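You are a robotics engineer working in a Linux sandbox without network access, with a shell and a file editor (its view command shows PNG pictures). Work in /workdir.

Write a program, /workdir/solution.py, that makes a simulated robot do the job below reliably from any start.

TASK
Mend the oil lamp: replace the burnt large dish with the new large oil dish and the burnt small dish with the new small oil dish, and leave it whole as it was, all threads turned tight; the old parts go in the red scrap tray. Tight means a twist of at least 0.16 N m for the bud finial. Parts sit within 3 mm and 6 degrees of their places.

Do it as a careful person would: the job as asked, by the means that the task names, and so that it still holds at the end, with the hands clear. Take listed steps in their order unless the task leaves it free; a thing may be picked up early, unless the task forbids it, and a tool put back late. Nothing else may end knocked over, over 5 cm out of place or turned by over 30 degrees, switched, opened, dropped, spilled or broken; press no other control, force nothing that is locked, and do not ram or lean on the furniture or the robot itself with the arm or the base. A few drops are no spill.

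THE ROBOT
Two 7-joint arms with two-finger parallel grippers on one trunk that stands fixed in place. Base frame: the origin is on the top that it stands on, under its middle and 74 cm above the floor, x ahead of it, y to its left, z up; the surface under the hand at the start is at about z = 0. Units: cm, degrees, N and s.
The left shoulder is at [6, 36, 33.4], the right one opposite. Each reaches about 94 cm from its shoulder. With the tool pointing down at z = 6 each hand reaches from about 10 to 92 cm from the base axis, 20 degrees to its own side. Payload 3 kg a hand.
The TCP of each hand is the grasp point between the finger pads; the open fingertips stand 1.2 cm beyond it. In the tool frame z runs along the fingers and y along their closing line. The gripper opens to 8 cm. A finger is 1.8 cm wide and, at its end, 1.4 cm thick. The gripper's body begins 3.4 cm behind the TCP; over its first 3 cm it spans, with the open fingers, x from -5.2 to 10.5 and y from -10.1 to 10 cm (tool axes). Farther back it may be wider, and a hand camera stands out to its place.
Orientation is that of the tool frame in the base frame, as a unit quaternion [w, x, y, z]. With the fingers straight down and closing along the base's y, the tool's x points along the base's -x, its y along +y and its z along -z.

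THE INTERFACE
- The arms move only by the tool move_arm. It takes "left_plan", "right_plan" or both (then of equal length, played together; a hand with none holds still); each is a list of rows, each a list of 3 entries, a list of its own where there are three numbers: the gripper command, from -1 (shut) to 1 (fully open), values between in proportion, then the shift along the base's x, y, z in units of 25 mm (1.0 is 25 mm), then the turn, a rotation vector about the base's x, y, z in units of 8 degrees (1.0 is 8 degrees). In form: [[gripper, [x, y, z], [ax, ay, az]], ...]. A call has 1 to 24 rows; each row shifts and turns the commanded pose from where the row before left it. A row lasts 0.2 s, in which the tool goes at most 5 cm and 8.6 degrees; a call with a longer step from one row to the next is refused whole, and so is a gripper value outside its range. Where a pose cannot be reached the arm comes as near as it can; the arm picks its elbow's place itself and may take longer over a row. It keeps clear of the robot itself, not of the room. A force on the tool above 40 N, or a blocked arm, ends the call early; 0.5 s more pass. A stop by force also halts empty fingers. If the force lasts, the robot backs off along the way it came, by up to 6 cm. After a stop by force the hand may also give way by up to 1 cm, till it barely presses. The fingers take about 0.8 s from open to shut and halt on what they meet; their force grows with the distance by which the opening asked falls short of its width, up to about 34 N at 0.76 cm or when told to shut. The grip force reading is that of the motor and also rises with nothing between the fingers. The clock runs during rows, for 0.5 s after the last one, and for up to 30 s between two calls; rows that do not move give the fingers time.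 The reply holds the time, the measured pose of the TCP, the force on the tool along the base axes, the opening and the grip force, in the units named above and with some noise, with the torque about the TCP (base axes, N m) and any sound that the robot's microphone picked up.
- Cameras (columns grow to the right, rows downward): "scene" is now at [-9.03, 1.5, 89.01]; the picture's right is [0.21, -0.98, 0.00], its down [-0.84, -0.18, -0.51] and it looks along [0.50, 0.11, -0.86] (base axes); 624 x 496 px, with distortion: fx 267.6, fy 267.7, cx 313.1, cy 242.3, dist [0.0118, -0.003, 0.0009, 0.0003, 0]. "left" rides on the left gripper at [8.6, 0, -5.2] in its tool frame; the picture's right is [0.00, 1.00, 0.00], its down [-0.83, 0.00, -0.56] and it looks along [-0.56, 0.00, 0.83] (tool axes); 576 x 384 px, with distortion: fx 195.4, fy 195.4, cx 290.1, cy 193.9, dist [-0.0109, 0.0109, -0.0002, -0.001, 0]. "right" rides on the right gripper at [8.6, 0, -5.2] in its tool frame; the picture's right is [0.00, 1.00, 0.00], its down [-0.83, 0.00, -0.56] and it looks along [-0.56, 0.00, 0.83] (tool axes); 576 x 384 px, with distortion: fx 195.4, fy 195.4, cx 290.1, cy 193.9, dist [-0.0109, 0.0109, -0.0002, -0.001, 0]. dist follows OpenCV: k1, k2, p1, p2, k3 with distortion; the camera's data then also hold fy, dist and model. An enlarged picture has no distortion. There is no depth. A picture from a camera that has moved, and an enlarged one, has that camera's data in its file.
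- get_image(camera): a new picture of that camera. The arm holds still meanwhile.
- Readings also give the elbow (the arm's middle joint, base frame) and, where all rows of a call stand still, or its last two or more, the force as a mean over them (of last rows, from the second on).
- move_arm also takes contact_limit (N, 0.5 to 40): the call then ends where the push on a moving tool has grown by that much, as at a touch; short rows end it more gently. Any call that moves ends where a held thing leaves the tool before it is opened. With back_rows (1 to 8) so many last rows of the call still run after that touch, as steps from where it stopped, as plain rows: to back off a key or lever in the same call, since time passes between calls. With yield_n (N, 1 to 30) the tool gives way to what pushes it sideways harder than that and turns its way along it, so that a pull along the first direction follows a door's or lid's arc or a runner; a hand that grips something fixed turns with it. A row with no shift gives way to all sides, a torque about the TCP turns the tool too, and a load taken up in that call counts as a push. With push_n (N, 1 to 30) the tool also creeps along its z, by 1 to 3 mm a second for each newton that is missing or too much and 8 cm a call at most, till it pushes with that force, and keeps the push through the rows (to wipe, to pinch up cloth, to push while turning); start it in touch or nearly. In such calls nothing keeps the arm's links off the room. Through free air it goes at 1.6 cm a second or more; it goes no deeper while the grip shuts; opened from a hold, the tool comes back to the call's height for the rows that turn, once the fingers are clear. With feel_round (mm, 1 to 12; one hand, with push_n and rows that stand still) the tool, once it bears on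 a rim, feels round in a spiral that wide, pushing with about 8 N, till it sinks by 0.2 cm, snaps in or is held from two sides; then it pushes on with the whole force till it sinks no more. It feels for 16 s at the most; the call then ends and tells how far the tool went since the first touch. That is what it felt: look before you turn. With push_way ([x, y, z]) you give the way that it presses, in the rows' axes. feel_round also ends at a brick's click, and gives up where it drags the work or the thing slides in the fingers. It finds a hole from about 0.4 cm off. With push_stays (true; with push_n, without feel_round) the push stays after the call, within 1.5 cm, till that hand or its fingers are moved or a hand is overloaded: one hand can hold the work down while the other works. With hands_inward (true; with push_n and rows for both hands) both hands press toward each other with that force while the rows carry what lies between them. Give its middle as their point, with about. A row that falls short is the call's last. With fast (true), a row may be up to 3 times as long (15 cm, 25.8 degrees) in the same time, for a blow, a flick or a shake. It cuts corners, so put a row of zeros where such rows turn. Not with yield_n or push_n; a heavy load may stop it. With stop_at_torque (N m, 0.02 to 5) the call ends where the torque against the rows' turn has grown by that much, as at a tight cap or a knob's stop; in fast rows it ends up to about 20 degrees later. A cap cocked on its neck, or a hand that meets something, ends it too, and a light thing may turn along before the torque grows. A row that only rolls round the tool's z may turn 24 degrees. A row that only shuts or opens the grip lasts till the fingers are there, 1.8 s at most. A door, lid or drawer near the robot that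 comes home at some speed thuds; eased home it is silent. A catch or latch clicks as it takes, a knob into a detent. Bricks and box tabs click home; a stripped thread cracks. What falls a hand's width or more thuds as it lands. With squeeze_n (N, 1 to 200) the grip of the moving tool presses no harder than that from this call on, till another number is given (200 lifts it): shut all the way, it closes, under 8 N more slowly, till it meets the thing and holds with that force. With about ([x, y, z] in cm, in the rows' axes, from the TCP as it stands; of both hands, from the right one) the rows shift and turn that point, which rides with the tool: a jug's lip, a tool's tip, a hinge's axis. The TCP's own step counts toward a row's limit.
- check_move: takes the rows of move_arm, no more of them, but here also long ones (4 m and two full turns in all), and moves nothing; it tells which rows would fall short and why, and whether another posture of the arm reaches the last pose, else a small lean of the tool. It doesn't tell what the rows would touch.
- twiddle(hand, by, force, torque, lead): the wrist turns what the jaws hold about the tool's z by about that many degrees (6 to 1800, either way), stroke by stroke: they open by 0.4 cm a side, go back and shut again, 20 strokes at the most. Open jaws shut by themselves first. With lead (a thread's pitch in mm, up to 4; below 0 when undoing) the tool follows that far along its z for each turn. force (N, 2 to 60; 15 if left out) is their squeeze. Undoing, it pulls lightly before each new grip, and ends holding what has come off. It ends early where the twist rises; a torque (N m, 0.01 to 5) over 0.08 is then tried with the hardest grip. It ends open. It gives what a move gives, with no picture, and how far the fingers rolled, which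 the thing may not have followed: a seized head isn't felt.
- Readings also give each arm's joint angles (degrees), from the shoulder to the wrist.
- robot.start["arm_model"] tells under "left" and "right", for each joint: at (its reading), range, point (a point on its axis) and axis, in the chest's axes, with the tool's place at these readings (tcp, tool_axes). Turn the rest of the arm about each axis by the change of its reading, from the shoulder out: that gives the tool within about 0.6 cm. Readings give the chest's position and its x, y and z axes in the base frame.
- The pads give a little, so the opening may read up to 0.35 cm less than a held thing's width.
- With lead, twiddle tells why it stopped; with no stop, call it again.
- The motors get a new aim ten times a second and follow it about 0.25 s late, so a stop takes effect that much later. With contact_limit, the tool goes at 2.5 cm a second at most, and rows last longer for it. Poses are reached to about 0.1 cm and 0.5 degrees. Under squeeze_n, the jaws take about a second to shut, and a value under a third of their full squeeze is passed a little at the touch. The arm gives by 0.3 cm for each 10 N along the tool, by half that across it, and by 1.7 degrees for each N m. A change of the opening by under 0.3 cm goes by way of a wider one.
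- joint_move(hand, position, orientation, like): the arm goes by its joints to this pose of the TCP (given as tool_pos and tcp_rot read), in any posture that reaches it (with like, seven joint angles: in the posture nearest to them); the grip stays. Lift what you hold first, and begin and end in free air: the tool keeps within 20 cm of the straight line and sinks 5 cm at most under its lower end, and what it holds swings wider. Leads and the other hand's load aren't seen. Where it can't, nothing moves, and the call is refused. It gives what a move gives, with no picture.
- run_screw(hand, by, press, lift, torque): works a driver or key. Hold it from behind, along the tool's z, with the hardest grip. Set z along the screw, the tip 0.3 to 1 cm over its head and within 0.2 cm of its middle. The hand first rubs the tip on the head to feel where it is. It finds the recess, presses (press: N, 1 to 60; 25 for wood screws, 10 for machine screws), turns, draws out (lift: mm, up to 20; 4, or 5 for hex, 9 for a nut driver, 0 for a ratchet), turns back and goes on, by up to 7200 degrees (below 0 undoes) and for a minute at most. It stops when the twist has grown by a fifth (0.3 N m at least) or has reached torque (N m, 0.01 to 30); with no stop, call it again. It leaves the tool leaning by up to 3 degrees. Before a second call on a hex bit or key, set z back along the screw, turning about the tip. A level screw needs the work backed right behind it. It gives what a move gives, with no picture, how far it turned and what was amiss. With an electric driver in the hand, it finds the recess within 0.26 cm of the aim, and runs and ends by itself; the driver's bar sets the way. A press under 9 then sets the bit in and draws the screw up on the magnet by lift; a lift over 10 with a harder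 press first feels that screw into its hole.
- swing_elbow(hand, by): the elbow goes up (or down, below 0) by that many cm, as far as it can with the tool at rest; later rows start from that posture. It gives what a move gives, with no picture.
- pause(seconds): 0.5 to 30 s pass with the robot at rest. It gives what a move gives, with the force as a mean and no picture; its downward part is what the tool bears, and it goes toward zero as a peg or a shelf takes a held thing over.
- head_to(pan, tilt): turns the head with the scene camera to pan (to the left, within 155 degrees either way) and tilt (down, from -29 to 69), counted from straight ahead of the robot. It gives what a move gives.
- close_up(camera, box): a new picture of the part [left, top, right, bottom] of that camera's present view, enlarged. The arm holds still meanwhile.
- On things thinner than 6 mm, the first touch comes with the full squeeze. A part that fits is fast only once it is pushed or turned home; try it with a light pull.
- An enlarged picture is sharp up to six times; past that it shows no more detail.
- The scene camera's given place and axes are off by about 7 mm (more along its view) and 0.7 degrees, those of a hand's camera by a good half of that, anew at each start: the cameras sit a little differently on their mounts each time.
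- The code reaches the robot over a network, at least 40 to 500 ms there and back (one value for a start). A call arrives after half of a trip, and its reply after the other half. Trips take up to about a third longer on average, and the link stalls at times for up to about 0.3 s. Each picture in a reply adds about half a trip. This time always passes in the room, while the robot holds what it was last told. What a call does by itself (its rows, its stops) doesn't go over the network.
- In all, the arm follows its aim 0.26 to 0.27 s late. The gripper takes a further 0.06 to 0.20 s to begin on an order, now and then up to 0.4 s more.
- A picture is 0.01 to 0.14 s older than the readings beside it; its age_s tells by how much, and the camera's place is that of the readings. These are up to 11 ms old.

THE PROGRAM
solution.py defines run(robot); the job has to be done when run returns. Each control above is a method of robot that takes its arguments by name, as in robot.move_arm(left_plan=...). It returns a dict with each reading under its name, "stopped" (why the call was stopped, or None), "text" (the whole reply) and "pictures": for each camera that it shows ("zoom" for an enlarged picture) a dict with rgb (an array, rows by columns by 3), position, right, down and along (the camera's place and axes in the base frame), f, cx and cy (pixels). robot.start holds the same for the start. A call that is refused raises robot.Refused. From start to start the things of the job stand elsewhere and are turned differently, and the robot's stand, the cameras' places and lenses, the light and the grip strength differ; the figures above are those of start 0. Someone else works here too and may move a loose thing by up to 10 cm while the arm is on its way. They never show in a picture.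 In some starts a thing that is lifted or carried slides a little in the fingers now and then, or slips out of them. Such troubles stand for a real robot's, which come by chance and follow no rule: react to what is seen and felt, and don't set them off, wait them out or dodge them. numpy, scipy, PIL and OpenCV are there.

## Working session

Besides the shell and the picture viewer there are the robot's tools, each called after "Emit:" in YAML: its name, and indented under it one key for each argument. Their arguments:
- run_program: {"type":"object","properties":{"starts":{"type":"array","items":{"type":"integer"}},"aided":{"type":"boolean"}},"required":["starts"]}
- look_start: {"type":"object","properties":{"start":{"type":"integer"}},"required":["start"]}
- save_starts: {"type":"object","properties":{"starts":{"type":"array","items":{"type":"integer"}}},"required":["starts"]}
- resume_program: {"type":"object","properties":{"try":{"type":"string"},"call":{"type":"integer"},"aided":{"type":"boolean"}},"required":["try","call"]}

Start 0 reads:
clock: 0.0
left_tool_pos: [42.32, 47.59, 36.34]
left_tcp_rot: [0.0, 0.0, 1.0, 0.0]
left_wrist_force: [0.3, 0.2, 0.1]
left_moment: [0.02, -0.03, -0.04]
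left_grip_width: 8.01
left_gripper_force: 0.0
left_joint angles: [-15.7, -31.0, -1.8, 144.4, -1.0, 66.6, -16.8]
left_elbow: [-2.91, 33.96, 64.65]
right_tool_pos: [48.5, -1.03, 39.14]
right_tcp_rot: [0.0, 0.0, 1.0, 0.0]
right_wrist_force: [-0.2, 0.5, 1.1]
right_moment: [-0.01, 0.0, -0.01]
right_grip_width: 8.01
right_gripper_force: 0.2
right_joint angles: [34.6, -1.6, 4.8, 111.6, 0.1, 70.0, 39.4]
right_elbow: [11.87, -31.33, 65.26]
chest position: [-0.01, 0.0, 33.41]
chest axes: [[1.0, 0.0, 0.0], [0.0, 1.0, 0.0], [0.0, 0.0, 1.0]]
head pan, tilt: [12.1, 59.5]
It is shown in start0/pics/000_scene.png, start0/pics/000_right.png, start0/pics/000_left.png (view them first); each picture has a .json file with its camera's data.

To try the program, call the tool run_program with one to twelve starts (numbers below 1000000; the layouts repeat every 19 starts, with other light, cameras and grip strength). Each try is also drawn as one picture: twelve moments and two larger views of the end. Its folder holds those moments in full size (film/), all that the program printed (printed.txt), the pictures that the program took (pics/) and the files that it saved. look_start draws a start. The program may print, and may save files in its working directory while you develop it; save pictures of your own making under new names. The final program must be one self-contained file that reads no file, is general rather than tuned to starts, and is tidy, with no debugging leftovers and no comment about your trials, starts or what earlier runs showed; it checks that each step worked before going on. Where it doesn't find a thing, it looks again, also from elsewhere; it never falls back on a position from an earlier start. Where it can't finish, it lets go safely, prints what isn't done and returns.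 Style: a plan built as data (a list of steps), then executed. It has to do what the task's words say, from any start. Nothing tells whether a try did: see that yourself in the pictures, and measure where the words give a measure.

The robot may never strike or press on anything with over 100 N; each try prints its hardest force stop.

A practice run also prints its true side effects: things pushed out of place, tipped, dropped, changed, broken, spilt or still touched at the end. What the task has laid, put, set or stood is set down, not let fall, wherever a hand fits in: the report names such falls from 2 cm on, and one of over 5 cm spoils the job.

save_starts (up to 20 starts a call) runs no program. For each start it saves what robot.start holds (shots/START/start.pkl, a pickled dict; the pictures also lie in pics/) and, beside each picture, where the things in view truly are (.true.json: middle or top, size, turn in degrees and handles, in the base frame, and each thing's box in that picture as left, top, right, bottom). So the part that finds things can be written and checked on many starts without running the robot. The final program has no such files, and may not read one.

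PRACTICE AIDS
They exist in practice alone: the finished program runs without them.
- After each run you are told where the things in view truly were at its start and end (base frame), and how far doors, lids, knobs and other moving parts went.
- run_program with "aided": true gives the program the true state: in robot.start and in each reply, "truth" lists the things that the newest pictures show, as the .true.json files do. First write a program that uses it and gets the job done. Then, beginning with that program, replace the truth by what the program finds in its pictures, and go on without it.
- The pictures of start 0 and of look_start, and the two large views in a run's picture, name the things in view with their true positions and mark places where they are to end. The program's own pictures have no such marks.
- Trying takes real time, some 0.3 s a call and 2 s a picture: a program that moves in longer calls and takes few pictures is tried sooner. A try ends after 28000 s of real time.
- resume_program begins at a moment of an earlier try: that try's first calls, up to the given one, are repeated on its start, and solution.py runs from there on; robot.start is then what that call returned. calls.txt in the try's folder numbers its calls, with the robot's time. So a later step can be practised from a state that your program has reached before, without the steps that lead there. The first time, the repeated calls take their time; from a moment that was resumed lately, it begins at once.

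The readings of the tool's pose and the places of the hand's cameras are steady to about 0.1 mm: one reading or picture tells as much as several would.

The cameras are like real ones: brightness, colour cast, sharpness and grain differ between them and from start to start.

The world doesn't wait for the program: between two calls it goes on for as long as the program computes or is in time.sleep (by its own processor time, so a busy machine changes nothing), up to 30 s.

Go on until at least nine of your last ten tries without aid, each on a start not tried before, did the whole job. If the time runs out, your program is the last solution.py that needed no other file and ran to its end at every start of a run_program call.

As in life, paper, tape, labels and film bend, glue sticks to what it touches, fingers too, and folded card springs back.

```bash
cd /workdir; ls -laR . | head -50; cat start0/pics/*.json; nproc; python3 -V
```

```text
.:
total 16
drwxr-xr-x  4 agent agent 4096 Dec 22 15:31 .
drwxr-xr-x 22 root  root  4096 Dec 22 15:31 ..
drwxr-xr-x  2 agent agent 4096 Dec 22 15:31 pics
drwxr-xr-x  3 agent agent 4096 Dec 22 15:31 start0

./pics:
total 8
drwxr-xr-x 2 agent agent 4096 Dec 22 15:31 .
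drwxr-xr-x 4 agent agent 4096 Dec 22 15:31 ..

./start0:
total 12
drwxr-xr-x 3 agent agent 4096 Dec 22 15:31 .
drwxr-xr-x 4 agent agent 4096 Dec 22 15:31 ..
drwxr-xr-x 2 agent agent 4096 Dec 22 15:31 pics

./start0/pics:
total 908
drwxr-xr-x 2 agent agent   4096 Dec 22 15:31 .
drwxr-xr-x 3 agent agent   4096 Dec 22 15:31 ..
-rw-r--r-- 1 agent agent    270 Jan  1  1970 000_left.json
-rw-r--r-- 1 agent agent 254368 Jan  1  1970 000_left.png
-rw-r--r-- 1 agent agent    271 Jan  1  1970 000_right.json
-rw-r--r-- 1 agent agent 255960 Jan  1  1970 000_right.png
-rw-r--r-- 1 agent agent    269 Jan  1  1970 000_scene.json
-rw-r--r-- 1 agent agent 391226 Jan  1  1970 000_scene.png
{"position": [33.7, 47.6, 41.63], "right": [0.0009, 1.0, -0.0015], "down": [0.8274, 0.0001, 0.5617], "along": [0.5617, -0.0018, -0.8274], "f": 195.4, "cx": 290.1, "cy": 193.9, "fy": 195.4, "dist": [-0.0109, 0.0109, -0.0002, -0.001, 0], "model": "radial", "age_s": 0.043}{"position": [39.9, -1.01, 44.25], "right": [0.001, 1.0, -0.0015], "down": [0.8273, -0.0001, 0.5618], "along": [0.5618, -0.0019, -0.8273], "f": 195.4, "cx": 290.1, "cy": 193.9, "fy": 195.4, "dist": [-0.0109, 0.0109, -0.0002, -0.001, 0], "model": "radial", "age_s": 0.043}{"position": [-9.03, 1.5, 89.01], "right": [0.2102, -0.9777, 0.0], "down": [-0.8425, -0.1811, -0.5073], "along": [0.496, 0.1066, -0.8618], "f": 267.6, "cx": 313.1, "cy": 242.3, "fy": 267.7, "dist": [0.0118, -0.003, 0.0009, 0.0003, 0], "model": "radial", "age_s": 0.055}2
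Python 3.13.15
```

View /workdir/start0/pics/000_scene.png

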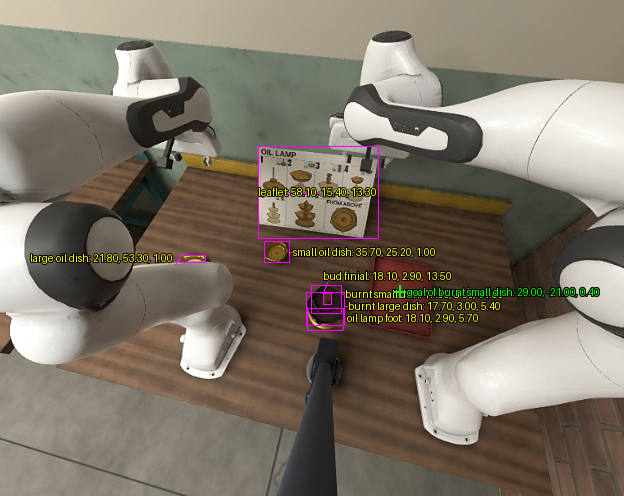

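View /workdir/start0/pics/000_right.png

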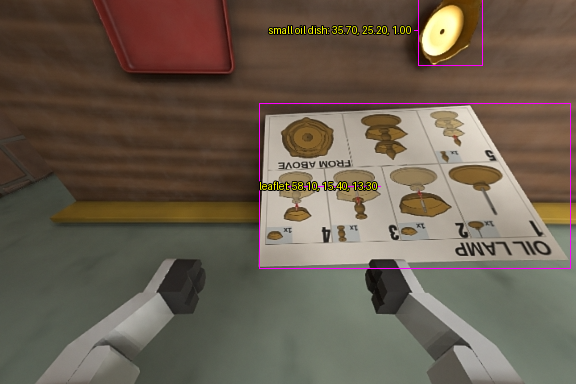

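View /workdir/start0/pics/000_left.png

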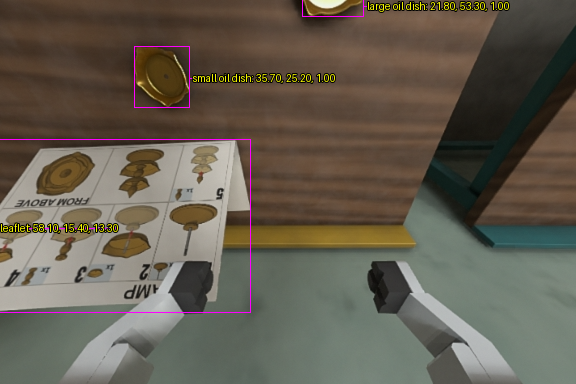

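Emit:
save_starts:
  starts: [0,1,2,3,4,5,6,7,8,9,10,11,12,13,14,15,16,17,18]

```text
shots/0: start.pkl, pics/000_scene.true.json, pics/000_right.true.json, pics/000_left.true.json
shots/1: start.pkl, pics/000_scene.true.json, pics/000_right.true.json, pics/000_left.true.json
shots/2: start.pkl, pics/000_scene.true.json, pics/000_right.true.json, pics/000_left.true.json
shots/3: start.pkl, pics/000_scene.true.json, pics/000_right.true.json, pics/000_left.true.json
shots/4: start.pkl, pics/000_scene.true.json, pics/000_right.true.json, pics/000_left.true.json
shots/5: start.pkl, pics/000_scene.true.json, pics/000_right.true.json, pics/000_left.true.json
shots/6: start.pkl, pics/000_scene.true.json, pics/000_right.true.json, pics/000_left.true.json
shots/7: start.pkl, pics/000_scene.true.json, pics/000_right.true.json, pics/000_left.true.json
shots/8: start.pkl, pics/000_scene.true.json, pics/000_right.true.json, pics/000_left.true.json
shots/9: start.pkl, pics/000_scene.true.json, pics/000_right.true.json, pics/000_left.true.json
shots/10: start.pkl, pics/000_scene.true.json, pics/000_right.true.json, pics/000_left.true.json
shots/11: start.pkl, pics/000_scene.true.json, pics/000_right.true.json, pics/000_left.true.json
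shots/12: start.pkl, pics/000_scene.true.json, pics/000_right.true.json, pics/000_left.true.json
shots/13: start.pkl, pics/000_scene.true.json, pics/000_right.true.json, pics/000_left.true.json
shots/14: start.pkl, pics/000_scene.true.json, pics/000_right.true.json, pics/000_left.true.json
shots/15: start.pkl, pics/000_scene.true.json, pics/000_right.true.json, pics/000_left.true.json
shots/16: start.pkl, pics/000_scene.true.json, pics/000_right.true.json, pics/000_left.true.json
shots/17: start.pkl, pics/000_scene.true.json, pics/000_right.true.json, pics/000_left.true.json
shots/18: start.pkl, pics/000_scene.true.json, pics/000_right.true.json, pics/000_left.true.json
```

```bash
cd /workdir; cat shots/0/pics/000_scene.true.json; echo; python3 -c "
import pickle
d=pickle.load(open('shots/0/start.pkl','rb'))
for k,v in d.items():
    if k=='pictures':
        for c,p in v.items(): print(c,{a:(b if a!='rgb' else b.shape) for a,b in p.items()})
    else: print(k,':',v)
"
```

```text
{"time_s": 0.0, "things": [{"name": "oil lamp foot", "centre": [18.1, 2.9, 5.7], "size": [12.0, 12.0, 11.4], "yaw": -102.0, "tilt": 0, "foot_top_z": [0.0, 11.4], "box": [307, 308, 343, 330]}, {"name": "large oil dish", "centre": [21.8, 53.3, 1.0], "size": [12.3, 12.3, 2.0], "yaw": -80.0, "tilt": 0, "foot_top_z": [0.0, 2.0], "box": [179, 255, 205, 262]}, {"name": "small oil dish", "centre": [35.7, 25.2, 1.0], "size": [8.9, 8.9, 2.0], "yaw": -61.0, "tilt": 0, "foot_top_z": [0.0, 2.0], "box": [264, 241, 289, 262]}, {"name": "bud finial", "centre": [18.1, 2.9, 13.5], "size": [2.5, 2.5, 5.8], "yaw": -102.0, "tilt": 0, "foot_top_z": [10.6, 16.4], "box": [323, 293, 331, 304]}, {"name": "burnt large dish", "centre": [17.7, 3.0, 5.4], "size": [12.3, 12.3, 2.0], "yaw": -102.0, "tilt": 0, "foot_top_z":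 [4.4, 6.4], "box": [306, 292, 344, 325]}, {"name": "burnt small dish", "centre": [17.8, 3.0, 11.3], "size": [8.9, 8.9, 2.0], "yaw": -102.0, "tilt": 0, "foot_top_z": [10.3, 12.3], "box": [311, 285, 341, 313]}, {"name": "scrap", "top": [29.0, -21.0, 0.4], "size": [19.4, 25.4], "yaw": -90.0}, {"name": "leaflet", "centre": [58.1, 15.4, 13.3], "size": [42.0, 19.3, 26.5], "yaw": -87.0, "tilt": 0, "foot_top_z": [0.0, 26.5], "box": [258, 146, 378, 238]}]}
stopped : None
text : clock: 0.0
left_tool_pos: [42.32, 47.59, 36.34]
left_tcp_rot: [0.0, 0.0, 1.0, 0.0]
left_wrist_force: [0.3, 0.2, 0.1]
left_moment: [0.02, -0.03, -0.04]
left_grip_width: 8.01
left_gripper_force: 0.0
left_joint angles: [-15.7, -31.0, -1.8, 144.4, -1.0, 66.6, -16.8]
left_elbow: [-2.91, 33.96, 64.65]
right_tool_pos: [48.5, -1.03, 39.14]
right_tcp_rot: [0.0, 0.0, 1.0, 0.0]
right_wrist_force: [-0.2, 0.5, 1.1]
right_moment: [-0.01, 0.0, -0.01]
right_grip_width: 8.01
right_gripper_force: 0.2
right_joint angles: [34.6, -1.6, 4.8, 111.6, 0.1, 70.0, 39.4]
right_elbow: [11.87, -31.33, 65.26]
chest position: [-0.01, 0.0, 33.41]
chest axes: [[1.0, 0.0, 0.0], [0.0, 1.0, 0.0], [0.0, 0.0, 1.0]]
head pan, tilt: [12.1, 59.5]
clock : 0.0
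left_tool_pos : [42.32, 47.59, 36.34]
left_tcp_rot : [0.0, 0.0, 1.0, 0.0]
left_wrist_force : [0.3, 0.2, 0.1]
left_moment : [0.02, -0.03, -0.04]
left_grip_width : 8.01
left_gripper_force : 0.0
left_joint angles : [-15.7, -31.0, -1.8, 144.4, -1.0, 66.6, -16.8]
left_elbow : [-2.91, 33.96, 64.65]
right_tool_pos : [48.5, -1.03, 39.14]
right_tcp_rot : [0.0, 0.0, 1.0, 0.0]
right_wrist_force : [-0.2, 0.5, 1.1]
right_moment : [-0.01, 0.0, -0.01]
right_grip_width : 8.01
right_gripper_force : 0.2
right_joint angles : [34.6, -1.6, 4.8, 111.6, 0.1, 70.0, 39.4]
right_elbow : [11.87, -31.33, 65.26]
chest position : [-0.01, 0.0, 33.41]
chest axes : [[1.0, 0.0, 0.0], [0.0, 1.0, 0.0], [0.0, 0.0, 1.0]]
head pan, tilt : [12.1, 59.5]
scene {'position': array([-9.03,  1.5 , 89.01]), 'right': array([ 0.2102, -0.9777,  0.    ]), 'down': array([-0.8425, -0.1811, -0.5073]), 'along': array([ 0.496 ,  0.1066, -0.8618]), 'f': 267.6, 'cx': 313.1, 'cy': 242.3, 'fy': 267.7, 'dist': array([ 0.0118, -0.003 ,  0.0009,  0.0003,  0.    ]), 'model': 'radial', 'age_s': 0.055, 'rgb': (496, 624, 3)}
right {'position': array([39.9 , -1.01, 44.25]), 'right': array([ 0.001 ,  1.    , -0.0015]), 'down': array([ 8.273e-01, -1.000e-04,  5.618e-01]), 'along': array([ 0.5618, -0.0019, -0.8273]), 'f': 195.4, 'cx': 290.1, 'cy': 193.9, 'fy': 195.4, 'dist': array([-0.0109,  0.0109, -0.0002, -0.001 ,  0.    ]), 'model': 'radial', 'age_s': 0.043, 'rgb': (384, 576, 3)}
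left {'position': array([33.7 , 47.6 , 41.63]), 'right': array([ 9.0e-04,  1.0e+00, -1.5e-03]), 'down': array([8.274e-01, 1.000e-04, 5.617e-01]), 'along': array([ 0.5617, -0.0018, -0.8274]), 'f': 195.4, 'cx': 290.1, 'cy': 193.9, 'fy': 195.4, 'dist': array([-0.0109,  0.0109, -0.0002, -0.001 ,  0.    ]), 'model': 'radial', 'age_s': 0.043, 'rgb': (384, 576, 3)}
arm_model : {'left': {'at': [-15.68, -31.01, -1.81, 144.39, -1.01, 66.6, -16.84], 'range': [[-164.0, 164.0], [-99.0, 99.0], [-164.0, 164.0], [6.0, 174.0], [-164.0, 164.0], [-33.0, 179.0], [-209.0, 119.0]], 'point': [[6.0, 36.0, 0.0], [6.0, 36.0, 0.0], [-9.67, 31.6, 27.09], [-2.94, 33.76, 31.34], [33.89, 45.06, 23.66], [33.89, 45.06, 23.66], [42.31, 47.6, 12.96]], 'axis': [[0.0, 0.0, -1.0], [-0.2703, 0.9628, 0.0], [0.496, 0.1392, -0.8571], [-0.2963, 0.955, -0.0163], [-0.8785, -0.2658, 0.3971], [-0.2896, 0.9572, -0.0001], [-0.0001, 0.0, 1.0]], 'slides': [False, False, False, False, False, False, False], 'tcp': [42.31, 47.6, 2.96], 'tool_axes': [[-1.0, 0.0001, -0.0001], [0.0001, 1.0, 0.0], [0.0001, 0.0, -1.0]]}, 'right': {'at': [34.64, -1.62, 4.78, 111.6, 0.14, 70.02, 39.36], 'range': [[-164.0, 164.0], [-99.0, 99.0], [-164.0, 164.0], [6.0, 174.0], [-164.0, 164.0], [-33.0, 179.0], [-209.0, 119.0]], 'point': [[6.0, -36.0, 0.0], [6.0, -36.0, 0.0], [5.26, -36.51, 31.59], [11.63, -31.27, 31.82], [41.7, -6.58, 26.46], [41.7, -6.58, 26.46], [48.51, -1.0, 15.76]], 'axis': [[0.0, 0.0, 1.0], [-0.5684, 0.8227, 0.0], [-0.0233, -0.0161, 0.9996], [-0.6349, 0.7726, -0.0024], [0.7266, 0.5961, -0.3417], [-0.6343, 0.7731, 0.0], [0.0001, 0.0, -1.0]], 'slides': [False, False, False, False, False, False, False], 'tcp': [48.51, -1.0, 5.76], 'tool_axes': [[-1.0, -0.0001, -0.0001], [-0.0001, 1.0, 0.0], [0.0001, 0.0, -1.0]]}}
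```

```bash
cd /workdir; python3 -c "
from PIL import Image
for k in range(0,19,6):
    W=Image.new('RGB',(624*3,496*2))
    for i in range(k,min(k+6,19)):
        W.paste(Image.open(f'shots/{i}/pics/000_scene.png'),((i-k)%3*624,(i-k)//3*496))
    W.save(f'pics/m{k}.png')
"; pip list 2>/dev/null
```

```text
(no output)
```

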